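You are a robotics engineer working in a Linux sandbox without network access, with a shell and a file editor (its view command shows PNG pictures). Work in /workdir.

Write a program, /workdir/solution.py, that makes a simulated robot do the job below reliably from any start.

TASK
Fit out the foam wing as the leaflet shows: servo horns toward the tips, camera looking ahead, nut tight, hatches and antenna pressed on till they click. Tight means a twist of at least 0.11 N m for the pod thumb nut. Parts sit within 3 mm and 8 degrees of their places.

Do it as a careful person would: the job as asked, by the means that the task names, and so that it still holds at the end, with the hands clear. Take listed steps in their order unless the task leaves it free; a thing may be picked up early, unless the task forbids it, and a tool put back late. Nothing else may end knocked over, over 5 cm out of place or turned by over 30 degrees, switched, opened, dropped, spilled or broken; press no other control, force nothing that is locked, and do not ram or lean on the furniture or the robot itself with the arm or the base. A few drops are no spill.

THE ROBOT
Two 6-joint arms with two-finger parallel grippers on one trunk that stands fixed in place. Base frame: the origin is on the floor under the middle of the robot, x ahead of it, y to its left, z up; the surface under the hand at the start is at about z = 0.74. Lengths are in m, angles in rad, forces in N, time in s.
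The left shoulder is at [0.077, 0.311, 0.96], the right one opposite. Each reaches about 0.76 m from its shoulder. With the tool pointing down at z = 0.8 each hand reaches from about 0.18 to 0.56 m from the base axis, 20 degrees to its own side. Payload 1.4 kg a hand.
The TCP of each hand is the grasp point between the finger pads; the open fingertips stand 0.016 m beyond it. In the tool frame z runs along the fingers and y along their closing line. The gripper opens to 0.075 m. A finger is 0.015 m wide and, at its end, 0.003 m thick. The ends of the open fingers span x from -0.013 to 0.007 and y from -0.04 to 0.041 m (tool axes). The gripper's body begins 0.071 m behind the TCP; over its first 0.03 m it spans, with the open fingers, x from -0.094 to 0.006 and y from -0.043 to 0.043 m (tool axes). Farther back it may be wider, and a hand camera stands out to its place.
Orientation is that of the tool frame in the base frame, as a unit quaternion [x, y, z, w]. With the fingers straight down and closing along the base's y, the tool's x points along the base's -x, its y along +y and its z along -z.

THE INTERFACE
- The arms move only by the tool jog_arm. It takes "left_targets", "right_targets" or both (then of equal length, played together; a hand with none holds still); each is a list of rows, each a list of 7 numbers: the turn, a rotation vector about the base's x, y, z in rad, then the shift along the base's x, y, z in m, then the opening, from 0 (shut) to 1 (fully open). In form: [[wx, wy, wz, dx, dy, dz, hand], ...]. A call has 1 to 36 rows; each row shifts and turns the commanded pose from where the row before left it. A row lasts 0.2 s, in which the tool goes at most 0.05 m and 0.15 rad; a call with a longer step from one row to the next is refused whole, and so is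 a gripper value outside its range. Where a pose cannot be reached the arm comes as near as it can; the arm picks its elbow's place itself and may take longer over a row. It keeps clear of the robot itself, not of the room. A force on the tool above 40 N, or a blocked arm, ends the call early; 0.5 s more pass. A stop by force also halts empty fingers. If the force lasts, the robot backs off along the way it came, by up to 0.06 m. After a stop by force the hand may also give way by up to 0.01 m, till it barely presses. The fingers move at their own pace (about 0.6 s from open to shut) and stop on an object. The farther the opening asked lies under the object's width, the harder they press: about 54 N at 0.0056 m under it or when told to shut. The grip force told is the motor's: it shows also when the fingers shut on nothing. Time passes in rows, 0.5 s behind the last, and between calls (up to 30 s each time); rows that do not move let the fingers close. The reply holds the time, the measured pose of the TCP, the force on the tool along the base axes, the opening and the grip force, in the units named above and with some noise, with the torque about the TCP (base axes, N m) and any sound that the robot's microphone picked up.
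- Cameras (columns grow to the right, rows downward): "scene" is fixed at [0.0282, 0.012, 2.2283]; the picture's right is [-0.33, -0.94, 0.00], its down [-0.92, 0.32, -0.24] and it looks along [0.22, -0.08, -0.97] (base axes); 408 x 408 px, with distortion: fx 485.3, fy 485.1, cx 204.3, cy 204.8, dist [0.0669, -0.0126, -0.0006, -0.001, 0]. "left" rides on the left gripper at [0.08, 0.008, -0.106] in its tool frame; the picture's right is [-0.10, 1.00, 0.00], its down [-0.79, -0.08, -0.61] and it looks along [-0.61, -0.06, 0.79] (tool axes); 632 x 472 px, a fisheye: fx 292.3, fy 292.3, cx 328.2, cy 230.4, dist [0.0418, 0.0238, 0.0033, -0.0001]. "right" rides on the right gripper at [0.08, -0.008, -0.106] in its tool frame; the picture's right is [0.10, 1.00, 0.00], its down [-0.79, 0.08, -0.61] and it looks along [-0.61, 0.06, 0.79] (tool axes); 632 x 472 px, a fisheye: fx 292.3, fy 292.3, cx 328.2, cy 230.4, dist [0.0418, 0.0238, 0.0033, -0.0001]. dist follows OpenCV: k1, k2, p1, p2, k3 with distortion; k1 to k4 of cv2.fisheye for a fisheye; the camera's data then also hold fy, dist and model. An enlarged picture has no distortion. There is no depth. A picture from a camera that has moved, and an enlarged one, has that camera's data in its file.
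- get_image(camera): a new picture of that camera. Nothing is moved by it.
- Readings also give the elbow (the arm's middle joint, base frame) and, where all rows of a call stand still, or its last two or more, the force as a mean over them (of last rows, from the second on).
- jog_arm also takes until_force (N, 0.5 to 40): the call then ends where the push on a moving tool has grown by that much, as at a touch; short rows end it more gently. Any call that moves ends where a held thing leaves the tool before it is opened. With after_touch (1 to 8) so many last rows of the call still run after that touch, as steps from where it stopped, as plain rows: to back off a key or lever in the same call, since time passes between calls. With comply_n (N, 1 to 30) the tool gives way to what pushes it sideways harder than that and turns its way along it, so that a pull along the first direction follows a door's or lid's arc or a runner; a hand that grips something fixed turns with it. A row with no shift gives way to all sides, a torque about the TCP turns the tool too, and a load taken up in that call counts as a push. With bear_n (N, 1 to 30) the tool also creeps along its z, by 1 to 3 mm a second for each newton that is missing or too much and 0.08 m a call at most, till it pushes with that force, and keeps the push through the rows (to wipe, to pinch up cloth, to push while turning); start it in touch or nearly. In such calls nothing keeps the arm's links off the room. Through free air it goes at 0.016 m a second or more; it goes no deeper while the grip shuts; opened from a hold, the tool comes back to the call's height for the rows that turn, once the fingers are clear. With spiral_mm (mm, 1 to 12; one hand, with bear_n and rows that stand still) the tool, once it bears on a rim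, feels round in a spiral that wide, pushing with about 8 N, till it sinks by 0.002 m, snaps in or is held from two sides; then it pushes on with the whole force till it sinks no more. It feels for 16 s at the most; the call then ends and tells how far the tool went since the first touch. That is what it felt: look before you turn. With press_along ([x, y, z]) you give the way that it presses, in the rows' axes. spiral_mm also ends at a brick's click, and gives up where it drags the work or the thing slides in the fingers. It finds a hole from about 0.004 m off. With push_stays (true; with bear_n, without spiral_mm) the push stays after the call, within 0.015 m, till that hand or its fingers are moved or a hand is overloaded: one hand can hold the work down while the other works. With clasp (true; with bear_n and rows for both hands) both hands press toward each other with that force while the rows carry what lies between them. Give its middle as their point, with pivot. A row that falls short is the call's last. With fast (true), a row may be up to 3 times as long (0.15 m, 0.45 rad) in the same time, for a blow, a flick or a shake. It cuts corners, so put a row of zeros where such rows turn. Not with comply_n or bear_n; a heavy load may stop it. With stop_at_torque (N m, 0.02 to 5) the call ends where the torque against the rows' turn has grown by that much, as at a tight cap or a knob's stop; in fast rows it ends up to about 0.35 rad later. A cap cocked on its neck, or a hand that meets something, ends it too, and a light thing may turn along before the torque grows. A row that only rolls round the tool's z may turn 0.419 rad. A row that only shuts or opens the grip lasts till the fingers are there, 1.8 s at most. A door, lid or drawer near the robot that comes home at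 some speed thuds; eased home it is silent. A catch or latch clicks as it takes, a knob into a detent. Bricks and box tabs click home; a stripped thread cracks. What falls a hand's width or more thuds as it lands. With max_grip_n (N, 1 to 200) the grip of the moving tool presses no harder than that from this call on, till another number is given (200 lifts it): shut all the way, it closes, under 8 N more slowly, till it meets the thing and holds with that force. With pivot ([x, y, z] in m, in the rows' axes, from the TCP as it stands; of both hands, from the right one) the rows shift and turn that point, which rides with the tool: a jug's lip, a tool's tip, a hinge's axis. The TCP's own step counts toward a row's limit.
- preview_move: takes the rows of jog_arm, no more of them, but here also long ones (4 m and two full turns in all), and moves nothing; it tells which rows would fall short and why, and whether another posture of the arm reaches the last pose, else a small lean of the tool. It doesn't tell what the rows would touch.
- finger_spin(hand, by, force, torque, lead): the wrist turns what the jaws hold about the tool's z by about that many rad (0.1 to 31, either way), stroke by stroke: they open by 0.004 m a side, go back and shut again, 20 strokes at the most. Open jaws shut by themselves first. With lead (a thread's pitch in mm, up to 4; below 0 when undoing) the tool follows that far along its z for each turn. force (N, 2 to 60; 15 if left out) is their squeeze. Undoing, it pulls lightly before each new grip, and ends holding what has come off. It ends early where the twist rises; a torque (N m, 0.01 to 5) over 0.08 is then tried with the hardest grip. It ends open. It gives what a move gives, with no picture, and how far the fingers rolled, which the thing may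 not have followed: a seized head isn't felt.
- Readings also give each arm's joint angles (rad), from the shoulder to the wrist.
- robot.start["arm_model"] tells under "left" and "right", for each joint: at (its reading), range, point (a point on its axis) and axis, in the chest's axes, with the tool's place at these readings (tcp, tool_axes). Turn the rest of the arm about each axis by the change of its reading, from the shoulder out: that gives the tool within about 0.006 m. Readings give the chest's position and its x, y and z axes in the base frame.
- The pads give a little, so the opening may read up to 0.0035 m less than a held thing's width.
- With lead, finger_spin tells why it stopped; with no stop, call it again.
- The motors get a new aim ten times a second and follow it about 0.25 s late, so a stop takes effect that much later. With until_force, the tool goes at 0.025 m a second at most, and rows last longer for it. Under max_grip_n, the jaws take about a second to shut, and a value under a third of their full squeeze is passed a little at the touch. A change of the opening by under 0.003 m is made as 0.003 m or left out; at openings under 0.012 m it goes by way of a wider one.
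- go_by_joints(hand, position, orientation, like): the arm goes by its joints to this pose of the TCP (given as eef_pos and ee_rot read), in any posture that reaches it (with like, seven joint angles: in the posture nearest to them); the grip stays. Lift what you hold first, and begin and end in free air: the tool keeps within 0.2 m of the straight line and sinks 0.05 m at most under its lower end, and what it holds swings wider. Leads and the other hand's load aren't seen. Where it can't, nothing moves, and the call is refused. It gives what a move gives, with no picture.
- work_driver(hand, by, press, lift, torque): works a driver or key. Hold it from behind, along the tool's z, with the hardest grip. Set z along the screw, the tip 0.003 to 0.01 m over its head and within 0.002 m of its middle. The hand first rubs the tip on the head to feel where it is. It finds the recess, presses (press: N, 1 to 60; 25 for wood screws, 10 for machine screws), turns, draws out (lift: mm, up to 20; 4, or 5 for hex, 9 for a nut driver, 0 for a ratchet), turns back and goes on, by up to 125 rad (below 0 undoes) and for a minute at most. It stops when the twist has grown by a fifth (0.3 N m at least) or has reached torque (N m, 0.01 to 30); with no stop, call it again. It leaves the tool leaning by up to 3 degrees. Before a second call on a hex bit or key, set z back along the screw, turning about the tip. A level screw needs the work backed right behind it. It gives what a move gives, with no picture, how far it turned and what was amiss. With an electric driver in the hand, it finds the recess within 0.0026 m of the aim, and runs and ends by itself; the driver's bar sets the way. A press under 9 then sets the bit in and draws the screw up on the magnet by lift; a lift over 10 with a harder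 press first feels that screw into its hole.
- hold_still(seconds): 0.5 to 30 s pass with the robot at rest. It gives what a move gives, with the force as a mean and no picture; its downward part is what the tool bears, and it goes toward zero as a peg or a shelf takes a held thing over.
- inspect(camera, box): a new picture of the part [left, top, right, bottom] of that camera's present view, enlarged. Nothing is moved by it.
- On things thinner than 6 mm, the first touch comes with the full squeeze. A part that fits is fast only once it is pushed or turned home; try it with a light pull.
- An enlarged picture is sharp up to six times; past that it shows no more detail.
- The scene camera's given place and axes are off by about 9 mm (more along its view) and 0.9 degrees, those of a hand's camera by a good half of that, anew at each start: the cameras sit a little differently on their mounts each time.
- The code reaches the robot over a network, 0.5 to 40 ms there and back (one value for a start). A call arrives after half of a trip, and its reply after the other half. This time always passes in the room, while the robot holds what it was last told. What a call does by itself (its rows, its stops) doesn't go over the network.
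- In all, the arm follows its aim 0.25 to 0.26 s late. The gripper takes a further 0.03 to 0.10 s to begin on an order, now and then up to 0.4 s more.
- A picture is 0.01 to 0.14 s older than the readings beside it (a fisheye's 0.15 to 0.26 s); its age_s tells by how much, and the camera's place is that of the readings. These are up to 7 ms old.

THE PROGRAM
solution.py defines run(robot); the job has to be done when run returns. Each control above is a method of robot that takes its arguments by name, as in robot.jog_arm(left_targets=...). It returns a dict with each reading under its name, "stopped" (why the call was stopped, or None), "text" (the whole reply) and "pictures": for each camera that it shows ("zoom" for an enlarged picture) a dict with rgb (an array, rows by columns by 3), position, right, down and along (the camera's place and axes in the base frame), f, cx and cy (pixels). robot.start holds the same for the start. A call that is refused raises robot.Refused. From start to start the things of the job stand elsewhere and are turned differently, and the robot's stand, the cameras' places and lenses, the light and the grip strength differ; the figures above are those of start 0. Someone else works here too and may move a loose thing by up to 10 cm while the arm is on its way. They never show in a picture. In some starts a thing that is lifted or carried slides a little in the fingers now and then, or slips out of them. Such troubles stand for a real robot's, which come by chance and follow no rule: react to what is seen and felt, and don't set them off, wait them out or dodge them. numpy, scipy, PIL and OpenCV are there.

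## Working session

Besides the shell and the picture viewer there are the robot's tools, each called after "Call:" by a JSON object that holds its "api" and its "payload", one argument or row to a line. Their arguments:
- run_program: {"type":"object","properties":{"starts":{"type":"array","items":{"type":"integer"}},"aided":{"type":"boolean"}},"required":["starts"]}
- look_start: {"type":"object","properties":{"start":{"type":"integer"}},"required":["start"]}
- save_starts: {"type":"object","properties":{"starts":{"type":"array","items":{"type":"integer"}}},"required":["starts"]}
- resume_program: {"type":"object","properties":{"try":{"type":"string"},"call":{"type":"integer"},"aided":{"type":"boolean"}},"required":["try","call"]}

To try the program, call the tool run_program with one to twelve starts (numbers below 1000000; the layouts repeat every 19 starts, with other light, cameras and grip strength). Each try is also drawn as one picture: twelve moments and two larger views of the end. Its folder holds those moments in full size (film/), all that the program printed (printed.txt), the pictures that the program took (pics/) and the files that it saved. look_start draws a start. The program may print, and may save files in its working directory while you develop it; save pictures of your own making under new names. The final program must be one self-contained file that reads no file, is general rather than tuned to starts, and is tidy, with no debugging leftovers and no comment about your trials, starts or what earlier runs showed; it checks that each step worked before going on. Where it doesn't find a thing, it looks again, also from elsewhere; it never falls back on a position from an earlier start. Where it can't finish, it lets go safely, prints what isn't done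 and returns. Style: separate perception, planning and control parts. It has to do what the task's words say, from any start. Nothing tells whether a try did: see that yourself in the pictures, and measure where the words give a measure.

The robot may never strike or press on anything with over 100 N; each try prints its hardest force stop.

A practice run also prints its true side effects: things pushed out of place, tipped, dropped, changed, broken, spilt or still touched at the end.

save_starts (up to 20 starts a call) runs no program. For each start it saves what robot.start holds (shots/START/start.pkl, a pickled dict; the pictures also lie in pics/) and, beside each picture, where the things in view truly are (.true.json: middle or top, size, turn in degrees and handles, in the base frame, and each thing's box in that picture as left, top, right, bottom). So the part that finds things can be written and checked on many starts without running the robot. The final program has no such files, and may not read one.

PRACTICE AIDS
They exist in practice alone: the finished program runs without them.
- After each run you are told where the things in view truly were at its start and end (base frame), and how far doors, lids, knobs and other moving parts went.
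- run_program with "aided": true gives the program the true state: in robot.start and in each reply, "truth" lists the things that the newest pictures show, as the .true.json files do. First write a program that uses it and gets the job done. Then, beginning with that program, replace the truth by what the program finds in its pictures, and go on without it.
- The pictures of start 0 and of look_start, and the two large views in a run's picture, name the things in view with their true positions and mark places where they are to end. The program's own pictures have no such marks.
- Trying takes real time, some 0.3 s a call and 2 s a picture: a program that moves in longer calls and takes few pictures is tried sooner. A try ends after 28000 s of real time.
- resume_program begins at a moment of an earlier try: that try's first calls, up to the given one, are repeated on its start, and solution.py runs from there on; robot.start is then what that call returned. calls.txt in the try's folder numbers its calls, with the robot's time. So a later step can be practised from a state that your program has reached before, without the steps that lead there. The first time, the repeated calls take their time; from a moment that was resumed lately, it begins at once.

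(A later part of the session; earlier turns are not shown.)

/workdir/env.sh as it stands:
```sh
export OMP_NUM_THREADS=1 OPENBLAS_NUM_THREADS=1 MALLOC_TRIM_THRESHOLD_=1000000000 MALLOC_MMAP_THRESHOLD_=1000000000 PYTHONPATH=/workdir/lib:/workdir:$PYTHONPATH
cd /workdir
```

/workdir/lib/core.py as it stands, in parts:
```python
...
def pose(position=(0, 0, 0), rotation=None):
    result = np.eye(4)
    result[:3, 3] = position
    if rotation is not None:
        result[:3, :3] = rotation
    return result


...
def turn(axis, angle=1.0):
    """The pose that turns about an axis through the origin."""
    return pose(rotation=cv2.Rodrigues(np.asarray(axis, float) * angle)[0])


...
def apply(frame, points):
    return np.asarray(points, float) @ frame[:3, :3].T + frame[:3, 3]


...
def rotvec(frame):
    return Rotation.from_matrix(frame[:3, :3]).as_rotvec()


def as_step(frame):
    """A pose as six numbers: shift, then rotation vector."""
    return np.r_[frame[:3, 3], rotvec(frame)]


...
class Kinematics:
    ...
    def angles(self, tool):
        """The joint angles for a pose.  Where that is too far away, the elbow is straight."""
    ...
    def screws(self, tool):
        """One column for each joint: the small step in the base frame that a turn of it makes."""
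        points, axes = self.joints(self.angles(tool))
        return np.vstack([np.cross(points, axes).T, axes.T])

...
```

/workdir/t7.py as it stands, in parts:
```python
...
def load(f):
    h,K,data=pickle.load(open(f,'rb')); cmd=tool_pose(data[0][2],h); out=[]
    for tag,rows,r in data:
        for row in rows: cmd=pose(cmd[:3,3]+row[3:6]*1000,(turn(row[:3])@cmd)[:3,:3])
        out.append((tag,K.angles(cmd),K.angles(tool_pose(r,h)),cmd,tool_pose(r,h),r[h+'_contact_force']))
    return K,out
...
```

```bash
cd /workdir; source env.sh; cat > t8.py <<'EOF'
from t7 import *
np.set_printoptions(precision=1,suppress=True,linewidth=200)
for f in ('runs/014_start0/data.pkl',):
    K,D=load(f)
    for k in range(1,len(D)):
        tag=D[k][0]
        if tag=='rand' and not (25<=k<=32 or 92<=k<=104): continue
        dc=(D[k][3][:3,3]-D[k-1][3][:3,3]); dm=(D[k][4][:3,3]-D[k-1][4][:3,3]); lag=D[k][3][:3,3]-D[k][4][:3,3]
        print(k,tag,'dc',dc,'dm',dm,'lag',lag,'qlag',(D[k][1]-D[k][2])*1000,'F',np.array(D[k][5]))
EOF
python3 t8.py; head -c 1500 runs/014_start0/log.txt
```

```text
1 go dc [ 182.1 -437.6 -133.8] dm [ 177.4 -428.  -136.1] lag [ 4.7 -9.6  2.3] qlag [-10.   38.4 -87.   27.1   1.4  -2.9] F [-0.1 -0.6 -0.2]
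2 zero dc [0. 0. 0.] dm [ 2.6 -2.1  1.3] lag [ 2.1 -7.5  1. ] qlag [ -9.6  22.9 -47.6  17.7   1.9   0. ] F [ 1.   1.  -0.3]
3 zero dc [0. 0. 0.] dm [0. 0. 0.] lag [ 2.1 -7.5  1. ] qlag [ -9.6  22.9 -47.6  17.7   1.9   0. ] F [ 1.4 -1.2  0. ]
4 zero dc [0. 0. 0.] dm [0. 0. 0.] lag [ 2.1 -7.5  1. ] qlag [ -9.6  22.9 -47.6  17.7   1.9   0. ] F [-0.1 -0.6  0.1]
5 wait dc [0. 0. 0.] dm [ 0.   0.  -0.1] lag [ 2.1 -7.5  1.1] qlag [ -9.6  24.6 -51.5  19.9   1.9   0. ] F [-0.3  0.   0.4]
6 down dc [  0.   0. -15.] dm [ -0.9   0.2 -14.7] lag [ 3.  -7.7  0.8] qlag [  -9.   143.3 -291.3  145.4    1.3   -1.3] F [ 2.  -2.  -0.8]
7 creep dc [ 0.   0.  -1.5] dm [-0.9  0.4 -1.5] lag [ 3.9 -8.1  0.8] qlag [  -8.4  146.6 -298.8  145.3    1.9   -0.7] F [-0.3  0.1 -0.1]
8 creep dc [ 0.   0.  -1.5] dm [ 0.4  0.2 -1. ] lag [ 3.5 -8.3  0.3] qlag [  -9.4  160.5 -323.9  160.9    1.3   -1.7] F [ 2.7 -2.3  0.8]
9 creep dc [ 0.   0.  -1.5] dm [-0.4  0.  -2. ] lag [ 3.9 -8.3  0.8] qlag [  -8.9  148.5 -301.1  150.1    1.3   -1.2] F [ 2.5 -0.7 -0.1]
10 up dc [ 0.   0.  19.5] dm [-0.5  0.9 20.8] lag [ 4.4 -9.2 -0.5] qlag [ -10.   111.4 -219.   103.2    0.7   -2.3] F [-1.1 -0.6  0.3]
11 down dc [  0.   0. -15.] dm [ -0.7  -0.7 -15.3] lag [ 5.1 -8.5 -0.2] qlag [  -7.9  169.1 -338.2  166.6    1.3   -0.7] F [ 0.3 -0.5  0.5]
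12 creep dc [ 0.   0.  -1.5] dm [0.7 0.1 0.6] lag [ 4.4 -8.6 -2.3] qlag [  -8.9  165.5 -323.2  155.1    1.3   -1.1] F [-0.2  0.2 -0.7]
13 creep dc [ 0.   0.  -1.5] dm [ 0.2  0.7 -2.5] lag [ 4.2 -9.3 -1.3] qlag [ -10.3  172.8 -341.8  166.5    1.3   -0.7] F [-2.7  1.9 -0.4]
14 creep dc [ 0.   0.  -1.5] dm [ 0.7 -1.2 -0.4] lag [ 3.5 -8.1 -2.4] qlag [  -9.4  153.7 -298.   146.1    0.6    0.2] F [ 0.8 -0.4  0. ]
15 up dc [ 0.   0.  19.5] dm [ 0.2  0.6 20.8] lag [ 3.3 -8.7 -3.7] qlag [ -10.4  115.8 -213.4  101.4    1.2   -0.8] F [-2.1  0.4  0.6]
16 down dc [  0.   0. -15.] dm [ -1.2   0.1 -19.1] lag [ 4.5 -8.8  0.4] qlag [  -8.8  158.8 -320.8  156.9    2.6    0.8] F [ 1.2 -1.9 -1.4]
17 creep dc [ 0.   0.  -1.5] dm [ 0.4 -0.4 -0.3] lag [ 4.1 -8.4 -0.8] qlag [  -9.   162.4 -322.9  158.     1.3    0.6] F [ 0.8 -0.2 -1. ]
18 creep dc [ 0.   0.  -1.5] dm [ 0.  -0.5 -0.7] lag [ 4.1 -7.9 -1.6] qlag [  -8.1  162.3 -319.9  155.1    1.3   -0.4] F [ 3.2 -1.7 -0.2]
19 creep dc [ 0.   0.  -1.5] dm [-0.2  0.7 -2.3] lag [ 4.3 -8.6 -0.8] qlag [  -9.   153.3 -304.3  148.5    1.3   -1.3] F [ 0.4 -1.2 -0.9]
20 up dc [ 0.   0.  19.5] dm [ 0.1  0.3 20.1] lag [ 4.2 -8.9 -1.4] qlag [  -9.4  118.5 -228.8  109.7    1.9   -1.6] F [ 0.5 -1.1  0.4]
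25 rand dc [ -7.9 -12.3  -8.8] dm [ -8.1 -10.5 -10.4] lag [  3.8 -10.8  -4.3] qlag [ -13.2   96.3 -166.7   80.2   -0.8   -7.5] F [-0.9  1.2 -0.8]
26 rand dc [ 5.7 10.9 -2.3] dm [ 3.8  9.6 -7.9] lag [ 5.6 -9.5  1.3] qlag [ -10.5  129.3 -262.4  126.1   -3.9   -4.2] F [ 1.5 -0.9  0.1]
27 rand dc [-2.9  1.9 -4.2] dm [-0.8  1.3 -3.2] lag [ 3.5 -8.9  0.3] qlag [ -10.8  161.9 -323.9  164.2   -1.1   -6.9] F [ 1.6 -0.2  0. ]
28 rand dc [ 5.9 -8.   7.2] dm [ 6.5 -7.1 13.2] lag [ 2.9 -9.8 -5.7] qlag [-13.2  38.3 -41.9  19.8  -0.6  -0.4] F [-0.3 -0.1 -1. ]
29 rand dc [-6.5  6.4 -3.2] dm [ -7.8   7.1 -14. ] lag [  4.2 -10.6   5.1] qlag [ -12.8  145.5 -312.8  155.8    1.     1.2] F [ 0.4 -1.4  0.3]
30 rand dc [ 0.8 15.  -1.6] dm [ 2.  11.8  3.9] lag [ 3.  -7.3 -0.4] qlag [  -7.4   88.3 -169.2   89.     5.4   -2. ] F [ 1.  -0.8 -0.5]
31 rand dc [ -2.8 -21.1  14.7] dm [ -3.9 -18.4  17.7] lag [  4.1 -10.   -3.4] qlag [ -13.    78.9 -139.6   58.1   -3.7   -2.1] F [-0.5  0.3  0.8]
32 rand dc [  5.4   5.  -14.8] dm [  0.8   3.4 -21. ] lag [ 8.7 -8.4  2.8] qlag [  -4.5  138.3 -288.7  134.3   -2.4   -0.7] F [ 2.1 -0.5 -0.1]
66 go dc [-137.   134.6   10.9] dm [-136.7  133.8   13.2] lag [ 11.5 -13.   13.3] qlag [-12.6  31.2 -93.8  62.3  27.1  -5.5] F [ 0.4 -0.5 -1. ]
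67 zero dc [0. 0. 0.] dm [-0.1  0.   0. ] lag [ 11.6 -13.   13.3] qlag [-12.3  31.1 -93.8  62.3  27.1  -7.8] F [ 0.4  0.4 -0.3]
68 zero dc [0. 0. 0.] dm [0. 0. 0.] lag [ 11.6 -13.   13.3] qlag [-12.3  31.1 -93.8  62.3  27.1  -7.8] F [-0.1 -0.9 -0.4]
69 zero dc [0. 0. 0.] dm [ 0.   0.  -0.1] lag [ 11.6 -13.   13.4] qlag [-12.3  30.9 -94.   62.7  27.1  -7.8] F [-0.2  0.3  0.5]
70 wait dc [0. 0. 0.] dm [0. 0. 0.] lag [ 11.6 -13.   13.4] qlag [-12.3  30.9 -94.   62.7  27.1  -7.8] F [ 1.3 -0.2 -0.3]
71 down dc [  0.   0. -15.] dm [  1.6   0.5 -11.8] lag [ 10.  -13.5  10.2] qlag [-16.1  34.4 -86.1  57.   26.9  -9.7] F [ 0.2 -0.9  0.6]
72 creep dc [ 0.   0.  -1.5] dm [ 0.2  0.1 -0.4] lag [  9.8 -13.6   9.1] qlag [-16.   37.7 -85.   54.1  28.2  -7.1] F [ 0.5 -0.7 -0.3]
73 creep dc [ 0.   0.  -1.5] dm [ 0.6 -0.3 -2. ] lag [  9.2 -13.3   9.6] qlag [-15.8  34.  -83.   55.8  28.2  -6.8] F [-0.3  0.7  0. ]
74 creep dc [ 0.   0.  -1.5] dm [-0.5  0.5 -2.6] lag [  9.7 -13.8  10.7] qlag [-17.6  32.  -86.3  59.7  26.9  -8.6] F [ 0.2 -0.5  0.7]
75 up dc [ 0.   0.  19.5] dm [-2.4  0.6 17.1] lag [ 12.1 -14.4  13.1] qlag [-16.3  32.7 -94.9  59.1  27.2  -9.9] F [-0.4  0.4 -0.7]
76 down dc [  0.   0. -15.] dm [  1.8  -1.1 -11.5] lag [ 10.3 -13.3   9.6] qlag [-15.1  36.5 -85.9  54.7  26.9  -8.7] F [-0.8  0.2 -0.5]
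77 creep dc [ 0.   0.  -1.5] dm [ 0.4  0.6 -1.8] lag [  9.9 -13.9   9.9] qlag [-17.7  35.2 -86.   56.1  26.9  -8.7] F [-0.1  0.2  0.4]
78 creep dc [ 0.   0.  -1.5] dm [-0.3  0.  -1.6] lag [ 10.2 -13.9  10. ] qlag [-17.3  35.6 -87.3  57.   26.9  -8.3] F [-0.5  0.3 -0.4]
79 creep dc [ 0.   0.  -1.5] dm [-0.3 -0.2 -1.4] lag [ 10.5 -13.7   9.9] qlag [-16.3  36.2 -87.9  57.   26.9  -7.3] F [ 0.3 -0.3  1. ]
80 up dc [ 0.   0.  19.5] dm [-1.2  0.6 15.6] lag [ 11.7 -14.3  13.8] qlag [-16.6  30.2 -95.1  61.8  27.2  -7.6] F [ 0.3  0.2 -0.5]
81 down dc [  0.   0. -15.] dm [  2.5  -0.6 -11.6] lag [  9.2 -13.7  10.4] qlag [-17.8  32.  -84.   57.3  26.9  -8.9] F [0.4 0.2 0.1]
82 creep dc [ 0.   0.  -1.5] dm [-1.2  0.5 -1.9] lag [ 10.4 -14.2  10.8] qlag [-18.   35.2 -90.2  60.4  26.9  -9.1] F [ 0.2 -0.1  1.2]
83 creep dc [ 0.   0.  -1.5] dm [ 0.3  0.4 -1.3] lag [ 10.1 -14.6  10.6] qlag [-19.7  34.8 -89.1  59.7  26.9 -10.7] F [ 0.2 -1.   0.2]
84 creep dc [ 0.   0.  -1.5] dm [-0.1 -1.  -0.9] lag [ 10.2 -13.6  10. ] qlag [-16.2  34.6 -86.3  57.1  26.9  -9.8] F [-0.4  0.1  0.5]
85 up dc [ 0.   0.  19.5] dm [-1.3  0.7 16.4] lag [ 11.5 -14.3  13.1] qlag [-16.9  30.9 -92.8  58.7  27.2  -7.9] F [ 0.1 -0.2 -1.1]
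92 rand dc [ 7.7 -5.1 -7.9] dm [ 5.8 -3.4 -7. ] lag [ 13.1 -15.   12.3] qlag [ -19.3   41.7 -104.8   66.8   24.3   -9.1] F [-2.5  0.7  0.1]
93 rand dc [-6.1  1.3  5.9] dm [-1.9  0.7  6. ] lag [  8.9 -14.4  12.2] qlag [-23.7  29.4 -87.4  60.6  22.5  -5.9] F [ 1.4 -0.4 -0.4]
94 rand dc [-2.9 -0.9  2.7] dm [-5.4  0.4  1.5] lag [ 11.4 -15.6  13.4] qlag [-24.2  33.5 -97.6  63.2  23.8 -10.8] F [-0.6  0.4  1. ]
95 rand dc [ 3.  -9.3 12.4] dm [  3.6 -10.5  13.1] lag [ 10.8 -14.5  12.7] qlag [ -18.    40.3 -100.5   64.2   24.8   -6.7] F [-0.6  1.2 -0.4]
96 rand dc [  4.9  12.  -24.5] dm [  5.9  11.9 -23.6] lag [  9.8 -14.3  11.8] qlag [-21.3  32.4 -90.9  64.6  25.  -10.7] F [ 0.5 -0.1 -0.3]
97 rand dc [  0.2 -12.3   6.6] dm [ -1.4 -10.4   5.5] lag [ 11.4 -16.2  12.9] qlag [-24.4  30.  -93.4  56.7  23.2 -11. ] F [ 0.8 -0.8  0.1]
98 rand dc [-4.   9.5  7.8] dm [-2.2  6.1  8.7] lag [  9.6 -12.9  12. ] qlag [-16.4  37.2 -94.5  67.4  24.4  -5.8] F [ 1.  -0.6  0.4]
99 rand dc [ 1.5 -0.4 -3.2] dm [-0.1  0.4 -2.2] lag [ 11.2 -13.7  11.1] qlag [-17.4  39.3 -94.1  58.8  24.   -7. ] F [-1.7  0.6 -0.8]
100 rand dc [-3.9 -8.6  0.1] dm [-3.6 -6.9  0. ] lag [ 10.9 -15.4  11.2] qlag [-23.2  42.9 -99.4  62.7  21.  -12.2] F [0.5 0.3 0.2]
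101 rand dc [4.5 5.7 1. ] dm [ 3.1  3.9 -0.2] lag [ 12.3 -13.6  12.4] qlag [ -12.9   42.6 -103.3   66.1   28.     0.1] F [-1.  -0.7 -0.3]
102 rand dc [-11.8   5.    7.8] dm [-9.8  4.7  7.4] lag [ 10.4 -13.3  12.8] qlag [-16.4  34.4 -92.9  61.9  25.1  -6.8] F [ 1.5 -0.2 -0.4]
103 rand dc [11.4  0.9 -1.2] dm [ 9.6  1.4 -0.1] lag [ 12.1 -13.7  11.7] qlag [ -16.2   45.6 -102.5   64.7   25.2   -8.1] F [-1.   0.   0.1]
104 rand dc [ -3.4  -5.1 -11.4] dm [-0.5 -4.7 -9.9] lag [  9.3 -14.1  10.2] qlag [-21.4  39.3 -90.6  61.4  22.4 -13.3] F [-0.8  0.8  1.2]
[1 2s] R 9r (-33.7 -356.3 -25.4) -> (263.1 -504.0 962.5) F (0.4 -0.2 0.1) w74.9  
[2 5s] L 11r (182.1 -437.6 -133.8) -> (445.2 29.6 847.7) F (-0.1 -0.6 -0.2) w74.9  left hand out of reach, approached as far as the arm can: row 11 (row 11: joint 4 at its end (1 is at the shoulder); short by 0.01 m and 0.017 rad)
[3 6s] L 1r (0.0 0.0 0.0) -> (447.8 27.5 849.0) F (1.0 1.0 -0.3) w74.9  
[4 7s] L 1r (0.0 0.0 0.0) -> (447.8 27.5 849.0) F (1.4 -1.2 0.0) w74.9  
[5 7s] L 1r (0.0 0.0 0.0) -> (447.8 27.5 849.0) F (-0.1 -0.6 0.1) w74.9  
[6 9s] R hold_s (0.0 0.0 0.0) -> (263.2 -503.8 962.4) F (-0.6 -0.3 0.6) w74.9 {'seconds': 1.0} 
[7 10s] L 5r (0.0 0.0 -15.0) -> (446.9 27.7 834.2) F (2.0 -2.0 -0.8) w74.9  
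[8 11s] L 1r (0.0 0.0 -1.5) -> (446.0 28.1 832.7) F (-0.3 0.1 -0.1) w74.9  
[9 12s] L 1r (0.0 0.0 -1.5) -> (446.4 28.3 831.7) F (2.7 -2.3 0.8) w74.9  
[10 13s] L 1r (0.0 0.0 -1.5) -> (446.0 28.3 829.7) F (2.5 -0.7 -0.1) w74.9  
[11 14s] L 3r (0.0 0.0 19.5) -> (445.5 29.2 850.5) F (-1.1 -0.6 0.3) w74.9  
[12 15s] L 5r (0.0 0.0 -15.0) -> (444.8 28.5 835.2) F (0.3 -0.5 0.5) w74.9  
[13 16s] L 1r (0.0 0.0 -1.5) -> (445.5 28.6 835.8) F (-0.2 0.2 -0.7) w74.9  
[14 17s] L 1r (0.0 0.0 -1.5) -> (445.7 29.3 833.3) F (-2.7 1.9 -0.4) w74.9  
[15 17s] L 1r (0.0 0.0 -1.5) -> (446.4 28.1 832.9) F (0.8 -0.4 0.0) w74.9  
[16 18s] L 3r (0.0 0.0 19.5) -> (446.6 28.7 853.7) F (-2.1 0.4 0.6) w74.9  
[17 20s] L 5r (0.0 0.0 -15.0) -> (445.4 28.8 834.6) F (1.2 -1.9 -1.4) w74.9  
[18 21s] L 1r (0.0 0.0 -1.5)
```

```bash
cd /workdir; source env.sh; cat > t8.py <<'EOF'
from t7 import *
from scipy.optimize import least_squares
np.set_printoptions(precision=2,suppress=True,linewidth=200)
sets=[]
for f in ('runs/014_start0/data.pkl','runs/014_start2/data.pkl'):
    K,D=load(f); go=[k for k,d in enumerate(D) if d[0]=='go']
    for a,b in ((go[0],go[1]),(go[1],len(D))):
        seg=D[a+4:b]; q=np.array([d[2] for d in seg])
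        # incremental command in joint space via jacobian at the measured pose
        dq=[np.zeros(6)]
        for k in range(1,len(seg)):
            st=as_step(seg[k][3]@inv(seg[k-1][3])); dc=seg[k][3][:3,3]-seg[k-1][3][:3,3]; w=rotvec(seg[k][3]@inv(seg[k-1][3]))
            m=seg[k-1][4]; tgt=pose(m[:3,3]+dc,(turn(w)@m)[:3,:3]); dq.append(K.angles(tgt)-K.angles(m))
        sets.append((K,q,np.array(dq),seg)); print(f,len(seg),'bend',q[:,2].mean()-K.elbow_offset)
def predict(b,q,dq,forget=1.0):
    s=np.zeros(6); out=[]
    for k in range(1,len(q)):
        t=s+dq[k]; pm=t-np.clip(t,-b,b); out.append(q[k]-q[k-1]-pm); s=np.clip(s+dq[k]-(q[k]-q[k-1]),-b,b)
    return np.array(out)
for K,q,dq,seg in sets:
    best=[min(np.arange(0,12,0.5),key=lambda b:np.mean(predict(np.full(6,b/1000),q,dq)[:,j]**2)) for j in range(6)]
    J=K.screws(seg[0][4]); p=apply(seg[0][4],(0,0,16)); Jp=J[:3]+np.cross(J[3:].T,p).T
    for b in (np.zeros(6),np.array(best)/1000,np.array([3,3,4,2,1.5,2])/1000):
        e=predict(b,q,dq); print(' b',b*1000,'joint rms',np.sqrt((e**2).mean(0))*1000,'tip rms',np.sqrt(((e@Jp.T)**2).mean(0)))
EOF
python3 t8.py
```

```text
runs/014_start0/data.pkl 61 bend 0.3482142559511682
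runs/014_start0/data.pkl 61 bend 1.9097260405869787
runs/014_start2/data.pkl 61 bend 0.28725732480576316
runs/014_start2/data.pkl 61 bend 1.803535332372743
 b [0. 0. 0. 0. 0. 0.] joint rms [ 2.95 20.93 38.47 24.77  3.35  4.11] tip rms [1.89 1.46 4.42]
 b [2.5 9.5 5.5 4.5 2.  2.5] joint rms [ 1.76 17.97 37.03 23.56  2.42  2.59] tip rms [1.52 1.11 2.87]
 b [3.  3.  4.  2.  1.5 2. ] joint rms [ 1.78 19.29 37.22 24.02  2.48  2.69] tip rms [1.73 1.13 3.69]
 b [0. 0. 0. 0. 0. 0.] joint rms [4.59 6.27 6.63 5.13 3.62 4.32] tip rms [1.58 1.09 1.72]
 b [3.5 5.5 4.5 3.  3.  3.5] joint rms [2.2  3.41 3.86 4.06 2.49 2.82] tip rms [0.93 0.7  0.98]
 b [3.  3.  4.  2.  1.5 2. ] joint rms [2.31 3.94 4.   4.21 2.82 3.04] tip rms [0.85 0.71 0.91]
 b [0. 0. 0. 0. 0. 0.] joint rms [ 3.6  19.85 42.86 27.63  3.6   4.02] tip rms [2.29 1.43 4.76]
 b [ 2.5 11.  11.5 11.5  2.   2. ] joint rms [ 2.21 15.31 39.66 25.31  2.75  2.89] tip rms [1.85 1.39 4.04]
 b [3.  3.  4.  2.  1.5 2. ] joint rms [ 2.24 17.54 41.33 26.84  2.85  2.89] tip rms [1.77 1.03 4.07]
 b [0. 0. 0. 0. 0. 0.] joint rms [3.99 6.39 5.29 4.36 3.21 5.25] tip rms [1.25 1.32 1.75]
 b [2.  4.  2.  1.5 2.  3. ] joint rms [2.96 3.62 4.32 3.86 2.41 3.38] tip rms [0.88 0.9  0.92]
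 b [3.  3.  4.  2.  1.5 2. ] joint rms [2.99 3.8  4.84 3.93 2.45 3.68] tip rms [1.14 1.01 1.11]
```

```bash
cd /workdir; source env.sh; python3 -c "
import json
t=json.load(open('shots/0/pics/000_scene.true.json'))
t=t if isinstance(t,list) else t.get('things',t)
for x in t: print({k:v for k,v in x.items() if k!='box'})
" | cut -c1-230; cat lib/truthscene.py | head -30; cat show.py
```

```text
{'name': 'foam wing', 'centre': [0.391, -0.112, 0.758], 'size': [0.44, 0.286, 0.037], 'yaw': -89.0, 'tilt': 0, 'foot_top_z': [0.74, 0.777]}
{'name': 'carbon spar', 'centre': [0.407, -0.394, 0.75], 'size': [0.22, 0.005, 0.012], 'yaw': -2.0, 'tilt': 0, 'foot_top_z': [0.744, 0.756]}
{'name': 'wing battery', 'centre': [0.314, 0.284, 0.756], 'size': [0.034, 0.07, 0.024], 'yaw': -93.0, 'tilt': 0, 'foot_top_z': [0.744, 0.768]}
{'name': 'radio receiver', 'centre': [0.283, 0.213, 0.751], 'size': [0.028, 0.014, 0.015], 'yaw': 99.0, 'tilt': 0, 'foot_top_z': [0.744, 0.759]}
{'name': 'autopilot module', 'centre': [0.394, 0.28, 0.752], 'size': [0.036, 0.026, 0.016], 'yaw': -93.0, 'tilt': 0, 'foot_top_z': [0.744, 0.76]}
{'name': 'motor driver', 'centre': [0.335, 0.223, 0.751], 'size': [0.036, 0.015, 0.015], 'yaw': -93.0, 'tilt': 0, 'foot_top_z': [0.744, 0.759]}
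{'name': 'wing camera', 'centre': [0.449, 0.215, 0.757], 'size': [0.023, 0.027, 0.027], 'yaw': -93.0, 'tilt': 0, 'foot_top_z': [0.744, 0.771]}
{'name': 'satellite receiver', 'centre': [0.391, 0.218, 0.752], 'size': [0.024, 0.024, 0.017], 'yaw': -93.0, 'tilt': 0, 'foot_top_z': [0.744, 0.761]}
{'name': 'video transmitter', 'centre': [0.452, 0.277, 0.755], 'size': [0.028, 0.028, 0.022], 'yaw': -93.0, 'tilt': 0, 'foot_top_z': [0.744, 0.766]}
{'name': 'servo', 'centre': [0.293, 0.171, 0.756], 'size': [0.024, 0.023, 0.025], 'yaw': -93.0, 'tilt': 0, 'foot_top_z': [0.744, 0.769]}
{'name': 'servo', 'centre': [0.349, 0.168, 0.756], 'size': [0.024, 0.023, 0.025], 'yaw': -93.0, 'tilt': 0, 'foot_top_z': [0.744, 0.769]}
{'name': 'wing fin', 'centre': [0.424, 0.167, 0.783], 'size': [0.004, 0.074, 0.078], 'yaw': -93.0, 'tilt': 0, 'foot_top_z': [0.744, 0.822]}
{'name': 'wing fin', 'centre': [0.505, 0.162, 0.783], 'size': [0.004, 0.074, 0.078], 'yaw': -93.0, 'tilt': 0, 'foot_top_z': [0.744, 0.822]}
{'name': 'motor pod', 'centre': [0.505, 0.244, 0.759], 'size': [0.1, 0.066, 0.03], 'yaw': -93.0, 'tilt': 0, 'foot_top_z': [0.744, 0.774]}
{'name': 'nose hatch', 'centre': [0.335, -0.452, 0.753], 'size': [0.054, 0.114, 0.019], 'yaw': -92.0, 'tilt': 0, 'foot_top_z': [0.744, 0.763]}
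{'name': 'tail hatch', 'centre': [0.462, -0.457, 0.752], 'size': [0.054, 0.064, 0.016], 'yaw': -92.0, 'tilt': 0, 'foot_top_z': [0.744, 0.76]}
from cal import *
import os
def frame_of(t,kind):
    K=KINDS[kind]; f=turn(Z,(t['yaw']+90)*DEG)
    if t['tilt']>60: f=f@turn(Y,np.pi/2)
    c=apply(f,K.shape.middle); return shift(t['centre'][0]*1000-c[0],t['centre'][1]*1000-c[1],t['foot_top_z'][0]*1000-apply(f,K.shape.corners)[:,2].min())@f
def extras(i):
    fn=f'/workdir/v/extra{i}.pkl'
    if not os.path.exists(fn):
        _,NOM,M=pickle.load(open('/workdir/fingercal.pkl','rb'))
        C,V=load_survey(i); S=Scene(C,{h:inv(NOM[h]) for h in HANDS}); l=survey_log(i)
        e=[e for e in l if e['tag']=='survey left2'][0]; v=View([Picture(e['pic'])],C.camera('left',camera_pose(e['pic'])@NOM['left']),V['left',0].blockers)
        v.pictures=[Picture(e['pic'],foam_balance(v,S.wing))]
        S.leaflet,sc=search_leaflet(v,S.wing)
        parts=[p for p in S.parts if p.name in('spar','nut','antenna','tail hatch','nose hatch')]
        for k in (0,1): S.search(V['right',k],parts,C.place('hatch tray')[:3,3])
        pickle.dump((S.wing,S.leaflet,{p.name:p.frame for p in parts},C.place('hatch tray')),open(fn,'wb'))
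    return pickle.load(open(fn,'rb'))
def truth_scene(i):
    r=pickle.load(open(f'/workdir/shots/{i}/start.pkl','rb')); T=truth(i)
    C=Calibration({h:Kinematics(r['arm_model'][h],np.array(r['chest position'])) for h in HANDS},{h:np.eye(4) for h in HANDS},['wing',*[t.name for t in TRAYS.values()]])
    _,NOM,M=pickle.load(open('/workdir/fingercal.pkl','rb')); C.mounts={h:inv(NOM[h]) for h in HANDS}
    S=Scene(C,C.mounts); wing,leaf,found,htray=extras(i)
    w=[t for t in T if t['name']=='foam wing'][0]; C.put('wing',shift(w['centre'][0]*1000,w['centre'][1]*1000,740)@turn(Z,(w['yaw']+90)*DEG))
    S.leaflet=S.wing@inv(wing)@leaf
    for t in T:
        k=NAMES.get(t['name'])
        p=next((p for p in S.parts if p.name==k and p.bearer is None),None)
        if p: p.bearer,p.frame,p.score='table',frame_of(t,k),1
    fins=sorted([p for p in S.parts if p.name=='fin' and p.bearer],key=lambda p:p.frame[0,3]); C.put('gear tray',fins[0].frame@inv(TRAYS['left'].holders[0][1]))
import sys,glob,cv2,numpy as np
run=glob.glob(f'/workdir/runs/{sys.argv[1]}*')[0]; size=int(sys.argv[2]); ims=[]
for a in sys.argv[3:]:
    n=a.rstrip('zf'); f=sorted(glob.glob(f'{run}/an/{int(n):04d}*.jpg'))[0]; im=cv2.imread(f); k=im.shape[1]//632
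    tiles=[im[:,632*i:632*i+632] for i in range(k)]
    for t in (tiles[:1] if a[-1]=='z' else tiles[-1:] if a[-1]=='f' else tiles):
        t=cv2.resize(t,(size,size),interpolation=cv2.INTER_AREA); cv2.putText(t,n,(3,14),0,0.5,(255,0,255)); ims.append(t)
c=min(len(ims),1900//size); ims+=[ims[0]*0]*(-len(ims)%c)
cv2.imwrite('/workdir/v/a.png',np.vstack([np.hstack(ims[i:i+c]) for i in range(0,len(ims),c)]))
```

```bash
cd /workdir; cat src/e_search.py
```

```text
# ======================================================================================
# Perception: searching a view for the wing, the trays and the parts
# ======================================================================================


@dataclass
class View:
    """The pictures that one hand's camera took from one place."""
    pictures: list
    camera: np.ndarray          # the camera's pose in the base frame, as well as it is known
    blockers: list              # the hand and its load, as (shape, pose in the camera's frame, margin)
    hand: str = None
    read: np.ndarray = None     # the tool's pose as the arm read it

    def behind(self, things):
        """The same view, less what these (shape, pose) cover."""
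        extra = [(shape, inv(self.camera) @ frame, 0) for shape, frame in things]
        return View(self.pictures, self.camera, self.blockers + extra, self.hand, self.read)

    def colours(self, points, blur=0.7):
        """The colours at points of the base frame, and whether these are in sight."""
        local = apply(inv(self.camera), points).reshape(-1, points.shape[-2], 3)
        colours, shown = np.zeros(local.shape, np.float32), np.zeros(local.shape[:2], bool)
        for picture in sorted(self.pictures, key=lambda picture: picture.focal[0]):
            holds = picture.holds(local, 1)
            colours[holds] = picture.sample(local, blur)[holds]
            shown |= holds
        return colours.reshape(points.shape), (shown & self.unblocked(local)).reshape(points.shape[:-1])

    def free(self):
        """A map over the directions of sight: 1 where the blockers leave the view free."""
        mask = np.ones((640, 640), np.uint8)
        for shape, frame, _ in self.blockers:
            for solid in shape.solids:
                ends = solid.corners[solid.edges[:, :2]]
                points = np.vstack([ends[:, 0] + t * (ends[:, 1] - ends[:, 0]) for t in (0, 0.3, 0.7, 1)])
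                cv2.fillConvexPoly(mask, cv2.convexHull(sight_map(apply(frame, points)).round().astype(np.int32)), 0)
        return cv2.erode(mask, None)

    def unblocked(self, local):
        return cv2.remap(self.free, sight_map(local), None, cv2.INTER_NEAREST) > 0

    def fit(self, shape, frame, covariance, reaches, blockers=(), prior=None):
        """Like fit_shape, with all poses in the base frame."""
        back = inv(self.camera)
        blockers = self.blockers + [(other, back @ place, margin) for other, place, margin in blockers]
        fit = fit_shape(self.pictures, shape, back @ frame, covariance, reaches, blockers,
                        None if prior is None else back @ prior)
        fit.frame = self.camera @ fit.frame
        return fit


def sight_map(points):
    rays = unit(points)
    return (320 + 420 * rays[..., :2] / (1 + rays[..., 2:])).astype(np.float32)


WORK_AREA = (40, 860, -800, 800)
CELL = 5.0


def table_grid(height, cell):
    """Points on a level plane over the work area; rows run along x and columns along y."""
    x, y = np.meshgrid(np.arange(*WORK_AREA[:2], cell), np.arange(*WORK_AREA[2:], cell), indexing="ij")
    return np.stack([x, y, np.full_like(x, height)], -1)


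def top_view(view, height, cell=CELL):
    colours, shown = view.colours(table_grid(height, cell), 1.0)
    return colour_features(colours), shown


def best_placement(evidence, patterns, headings):
    """Slides and turns patterns over maps of evidence; gives the best pose on the table and its score."""
    size, best = len(patterns[0]), (np.eye(4), -1.0)
    for angle in headings:
        spin = cv2.getRotationMatrix2D((size // 2, size // 2), np.degrees(angle), 1)
        score = sum(cv2.filter2D(layer.astype(np.float32), -1, cv2.warpAffine(pattern, spin, (size, size)),
                                 borderType=cv2.BORDER_CONSTANT) for layer, pattern in zip(evidence, patterns))
        row, column = np.unravel_index(score.argmax(), score.shape)
        if score[row, column] > best[1]:
            best = shift(WORK_AREA[0] + row * CELL, WORK_AREA[2] + column * CELL, TABLE) @ turn(Z, angle), score[row, column]
    return best


def pattern_grid(radius):
    steps = np.arange(-int(radius / CELL), int(radius / CELL) + 1) * CELL
    return np.meshgrid(steps, steps, indexing="ij")


def balanced(inside, outside):
    return (inside / inside.sum() - outside / outside.sum()).astype(np.float32)


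def search_wing(view):
    """A rough pose of the wing from its foam and its orange stripes, with a score up to 1."""
    x, y = pattern_grid(270)
    span = np.abs(y)
    body = (span < 220) & (x > leading_edge(span)) & (x < trailing_edge(span)) | (span < 22) & (np.abs(x) < 140)
    orange = body & (span > 52) & ((x > hinge_line(span)) | (np.abs(span - 173) < 13))
    around = cv2.dilate(body.astype(np.uint8), None, iterations=4) > body
    features, shown = top_view(view, TABLE + 14)
    evidence = [colour_match(features, colour) * shown for colour in ("foam", "orange")]
    patterns = [balanced(body & ~orange, around) / 2, balanced(orange, (body | around) & ~orange) / 2]
    return best_placement(evidence, patterns, np.arange(-180, 180, 7.5) * DEG)


def search_tray(view, wing, side):
    """A rough pose of a tray on one side of the wing from its outline, with a score up to 1."""
    x, y = pattern_grid(200)
    inset = np.minimum(TRAY.high[0] - np.abs(x), TRAY.high[1] - np.abs(y))
    features, shown = top_view(view, TABLE + RIM)
    shown &= side * apply(inv(wing), table_grid(TABLE, CELL))[..., 1] > 0
    evidence = (colour_match(features, "tray") - colour_match(features, "table")) * shown
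    pattern = balanced((inset > 0) & (inset < 20), (inset < 0) & (inset > -20)) / 2
    return best_placement([evidence], [pattern], np.arange(-90, 90, 5) * DEG)


def search_leaflet(view, wing):
    """The pose of the leaflet's foot, which is looked for behind the wing, with a score up to 1."""
    x, y = pattern_grid(260)
    card, before = (x > 0) & (x < 30) & (np.abs(y) < 200), (x < 0) & (x > -30) & (np.abs(y) < 230)
    beside = (x > 0) & (x < 30) & (np.abs(np.abs(y) - 240) < 15)
    features, shown = top_view(view, TABLE)
    behind = apply(inv(wing), table_grid(TABLE, CELL))[..., 0] > 150
    evidence = (1 - 2 * colour_match(features, "table")) * shown * behind
    return best_placement([evidence], [balanced(card, before | beside) / 2], heading(wing) + np.arange(-30, 31, 3) * DEG)


def table_outline(top):
    """A mask over a top view: the hull of the table top that shows in it."""
    features, shown = top
    bare = cv2.morphologyEx(((colour_match(features, "table") > 0.7) & shown).astype(np.uint8), cv2.MORPH_OPEN, np.ones((9, 9)))
    if bare.any():
        cv2.fillConvexPoly(bare, cv2.convexHull(cv2.findNonZero(bare)), 1)
    return bare > 0


def colour_spots(top, cell, kind, favour, count):
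    """Places (x, y) in a top view that have about as much of a kind's colour as that part would show.
    `favour` is a map of where the part is to be expected."""
    features, shown = top
    match = (colour_match(features, kind.colour) * shown).astype(np.float32)
    radius = max(0.3 * kind.spot_size[1], 3) / cell
    strength = cv2.GaussianBlur(match, (0, 0), radius) - cv2.GaussianBlur(match, (0, 0), 3 * radius)
    if kind.spot_size[2] > 5 * kind.spot_size[1]:
        strength = cv2.GaussianBlur(np.maximum(strength, 0), (0, 0), kind.spot_size[2] / 5 / cell) * 8
    peaks = np.argwhere((strength > 0.04) & (strength >= cv2.dilate(strength, None, iterations=int(2 * radius) + 1)))
    peaks = peaks[np.argsort(-(strength * favour)[tuple(peaks.T)])[:count]]
    return peaks * cell + (WORK_AREA[0], WORK_AREA[2])


class Patch:
    """A small picture around a line of sight, in which a part's silhouette is tried in many poses."""

    def __init__(self, view, kind, point, slack):
        self.kind, self.eye = kind, view.camera[:3, 3]
        radius = np.linalg.norm(kind.shape.corners - kind.spot, axis=1).max()
        self.cell = min(kind.shape.extent / 14, 2.5)
        self.half, self.slack = int(1.12 * radius / self.cell) + 3, int(slack / self.cell) + 1
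        self.across = unit(np.cross(point - self.eye, view.camera[:3, 1]))
        self.upward = unit(np.cross(point - self.eye, self.across))
        steps = np.arange(-self.half - self.slack, self.half + self.slack + 1) * self.cell
        self.points = point + steps[:, None, None] * self.upward + steps[:, None] * self.across
        colours, shown = view.colours(self.points, 1.0)
        features = colour_features(colours)
        self.colours = np.array([solid.colour for solid in kind.shape.solids] + [""])
        self.matches = {colour: (colour_match(features, colour) * shown).astype(np.float32) for colour in self.colours[:-1]}
        self.rays = unit(self.points[self.slack:-self.slack, self.slack:-self.slack] - self.eye)

    def scores(self, frame):
        """For each shift of the silhouette, how well the colours in it fit and those around it do not."""
        back = inv(frame)
        rays = self.rays.reshape(-1, 3) @ back[:3, :3].T
        painted = self.colours[self.kind.shape.paint(apply(back, self.eye), rays)].reshape(self.rays.shape[:2])
        inside = (painted != "").astype(np.uint8)
        near = cv2.dilate(inside, None)
        total, weights = 0, 1e-6
        for colour, match in self.matches.items():
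            mine = (painted == colour).astype(np.uint8)
            around = cv2.dilate(mine, None, iterations=3) > np.where(inside, cv2.dilate(mine, None), near)
            if mine.sum() > 2 and around.any():
                weight = math.sqrt(mine.sum())
                total = total + weight * cv2.matchTemplate(match, balanced(mine, around), cv2.TM_CCORR)
                weights += weight
        return total / weights + np.zeros((2 * self.slack + 1,) * 2)

    def best_shift(self, frame):
        """The best score, and the pose slid along the table to where it is reached."""
        scores = self.scores(frame)
        row, column = np.unravel_index(scores.argmax(), scores.shape)
        centre = apply(frame, self.kind.spot)
        ray = centre + self.cell * ((row - self.slack) * self.upward + (column - self.slack) * self.across) - self.eye
        return scores[row, column], shift(*(self.eye + ray * (centre[2] - self.eye[2]) / ray[2] - centre)) @ frame


def colour_score(view, kind, frame):
    return Patch(view, kind, apply(frame, kind.spot), 0).scores(frame).max()


def poses_near(view, kind, point, floor, down, slack):
    """Poses of a part near a line of sight with `down` pointing down, best first, each with its colour score."""
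    eye, height = view.camera[:3, 3], apply(kind.resting(down, 0, 0, 0, floor), kind.spot)[2]
    spot = eye + (point - eye) * (height - eye[2]) / (point[2] - eye[2])
    patch = Patch(view, kind, spot, slack)
    period = 2 * np.pi / (kind.turns if abs(down[2]) > 0.99 else 1)
    angles = np.linspace(0, period, math.ceil(period * patch.half / 4.5), endpoint=False)
    tried = [patch.best_shift(kind.resting(down, angle, *spot[:2], floor)) for angle in angles]
    peaks = [this for number, this in enumerate(tried)
             if this[0] >= max(tried[number - 1][0], tried[(number + 1) % len(tried)][0])]
    return sorted(peaks, key=lambda entry: -entry[0])


def resting_doubt(kind, frame, slide, spin, lift, lean):
    """The covariance of a lying part's pose: in mm and degrees along the table, then off it."""
    carry = adjoint(inv(frame) @ shift(*apply(frame, kind.centre)))
    return carry @ spread((slide, slide, lift), (lean, lean, spin)) @ carry.T


def settle_on_edges(view, kind, frame, blockers=()):
    """Fits a part near a resting pose, letting it lean only where the edges ask for that.
    Gives how likely it is that the part is there, from 0 to 1, and its pose."""
    reach = np.clip(np.linalg.norm(view.camera[:3, 3] - frame[:3, 3]) / 300, 0.6, 1.2) * np.array([4, 2, 1.2])
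    fit = view.fit(kind.shape, frame, resting_doubt(kind, frame, 4, 8, 1.5, 1), reach, blockers)
    if 0.25 < fit.support < 0.72:
        leaning = view.fit(kind.shape, fit.frame, resting_doubt(kind, fit.frame, 4, 8, 4, 10), np.r_[reach[0], reach], blockers)
        fit = leaning if leaning.support > fit.support + 0.07 else fit
    return max(colour_score(view, kind, fit.frame), 0) ** 0.5 * fit.support, fit.frame


SURE, LIKELY = 0.56, 0.42


def identify(view, kind, point, floor, blockers=(), thorough=False):
    """The likeliest pose of a part near a line of sight, as settle_on_edges gives it."""
    best = (0.0, None)
    for down in kind.rests:
        for colour, frame in poses_near(view, kind, point, floor, down, max(9, 0.2 * kind.spot_size[2]))[:2]:
            if colour > 0.25:
                score, frame = settle_on_edges(view, kind, frame, blockers)
                best = max(best, (score * (1 if down[2] < -0.99 else 0.92), frame), key=lambda entry: entry[0])
        if best[0] > SURE and not thorough:
            break
    return best


def lettering_contrast(view, kind, frame):
    """How strongly print shows where a part in this pose has its lettering, or None if that is out of sight."""
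    a, b = kind.lettering
    x, y = np.meshgrid(np.arange(-a, a, 0.4), np.arange(-b, b, 0.4))
    points = apply(frame, np.stack([x, y, np.full_like(x, kind.shape.high[2])], -1))
    colours, shown = view.colours(points)
    if unit(view.camera[:3, 3] - points.mean((0, 1))) @ frame[:3, 2] < 0.3 or shown.mean() < 0.7:
        return None
    brightness = np.log(colours + 10)
    detail = np.abs(brightness - cv2.GaussianBlur(brightness, (0, 0), 4)).max(-1)
    return float(np.percentile(detail[shown], 75))
```

```bash
cd /workdir; source env.sh; cat >> t8.py <<'EOF'
print('open loop')
def predict2(b,q,dq,g):
    s=np.zeros(6); out=[]
    for k in range(1,len(q)):
        t=s+dq[k]; pm=t-np.clip(t,-b,b); e=q[k]-q[k-1]-pm; out.append(e); s=np.clip(np.clip(t,-b,b)-g*e,-b,b)
    return np.array(out)
for K,q,dq,seg in sets[1::2]:
    J=K.screws(seg[0][4]); p=apply(seg[0][4],(0,0,16)); Jp=J[:3]+np.cross(J[3:].T,p).T
    small=np.array([np.linalg.norm(Jp@d)<4 for d in dq[1:]])
    for g in (0,0.5,1):
      for sc in (0.7,1):
        e=predict2(sc*np.array([3,4.5,4,2,2,3])/1000,q,dq,g); print(g,sc,'tip rms',np.sqrt(((e@Jp.T)**2).mean(0)),'small',small.sum(),np.sqrt(((e[small]@Jp.T)**2).mean(0)))
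EOF
python3 t8.py | tail -13; python3 -c "
import pickle,numpy as np
r=pickle.load(open('shots/0/start.pkl','rb')); print(np.array(r['arm_model']['left']['range']).round(2).tolist())
h,K,d=pickle.load(open('runs/014_start0/data.pkl','rb')) if 0 else (0,0,0)"
```

```text
open loop
0 0.7 tip rms [0.82 0.63 0.75] small 17 [0.74 0.71 0.57]
0 1 tip rms [0.92 0.67 0.84] small 17 [0.76 0.64 0.63]
0.5 0.7 tip rms [0.89 0.67 0.81] small 17 [0.75 0.73 0.65]
0.5 1 tip rms [0.87 0.64 0.8 ] small 17 [0.72 0.64 0.61]
1 0.7 tip rms [1.02 0.74 0.99] small 17 [0.9  0.8  0.81]
1 1 tip rms [0.95 0.7  0.95] small 17 [0.99 0.73 0.85]
0 0.7 tip rms [1.02 0.84 0.83] small 13 [0.74 0.62 0.76]
0 1 tip rms [1.2  0.92 0.8 ] small 13 [0.75 0.7  0.71]
0.5 0.7 tip rms [0.92 0.85 0.85] small 13 [0.69 0.53 0.87]
0.5 1 tip rms [1.01 0.83 0.77] small 13 [0.72 0.57 0.92]
1 0.7 tip rms [0.97 0.92 1.01] small 13 [0.6  0.68 1.11]
1 1 tip rms [1.06 0.97 0.97] small 13 [0.68 0.81 1.24]
[[-2.58, 3.02], [-1.54, 2.06], [0.0, 0.0], [0.03, 3.05], [-1.54, 1.54], [0.03, 3.11], [-2.06, 2.06]]
```

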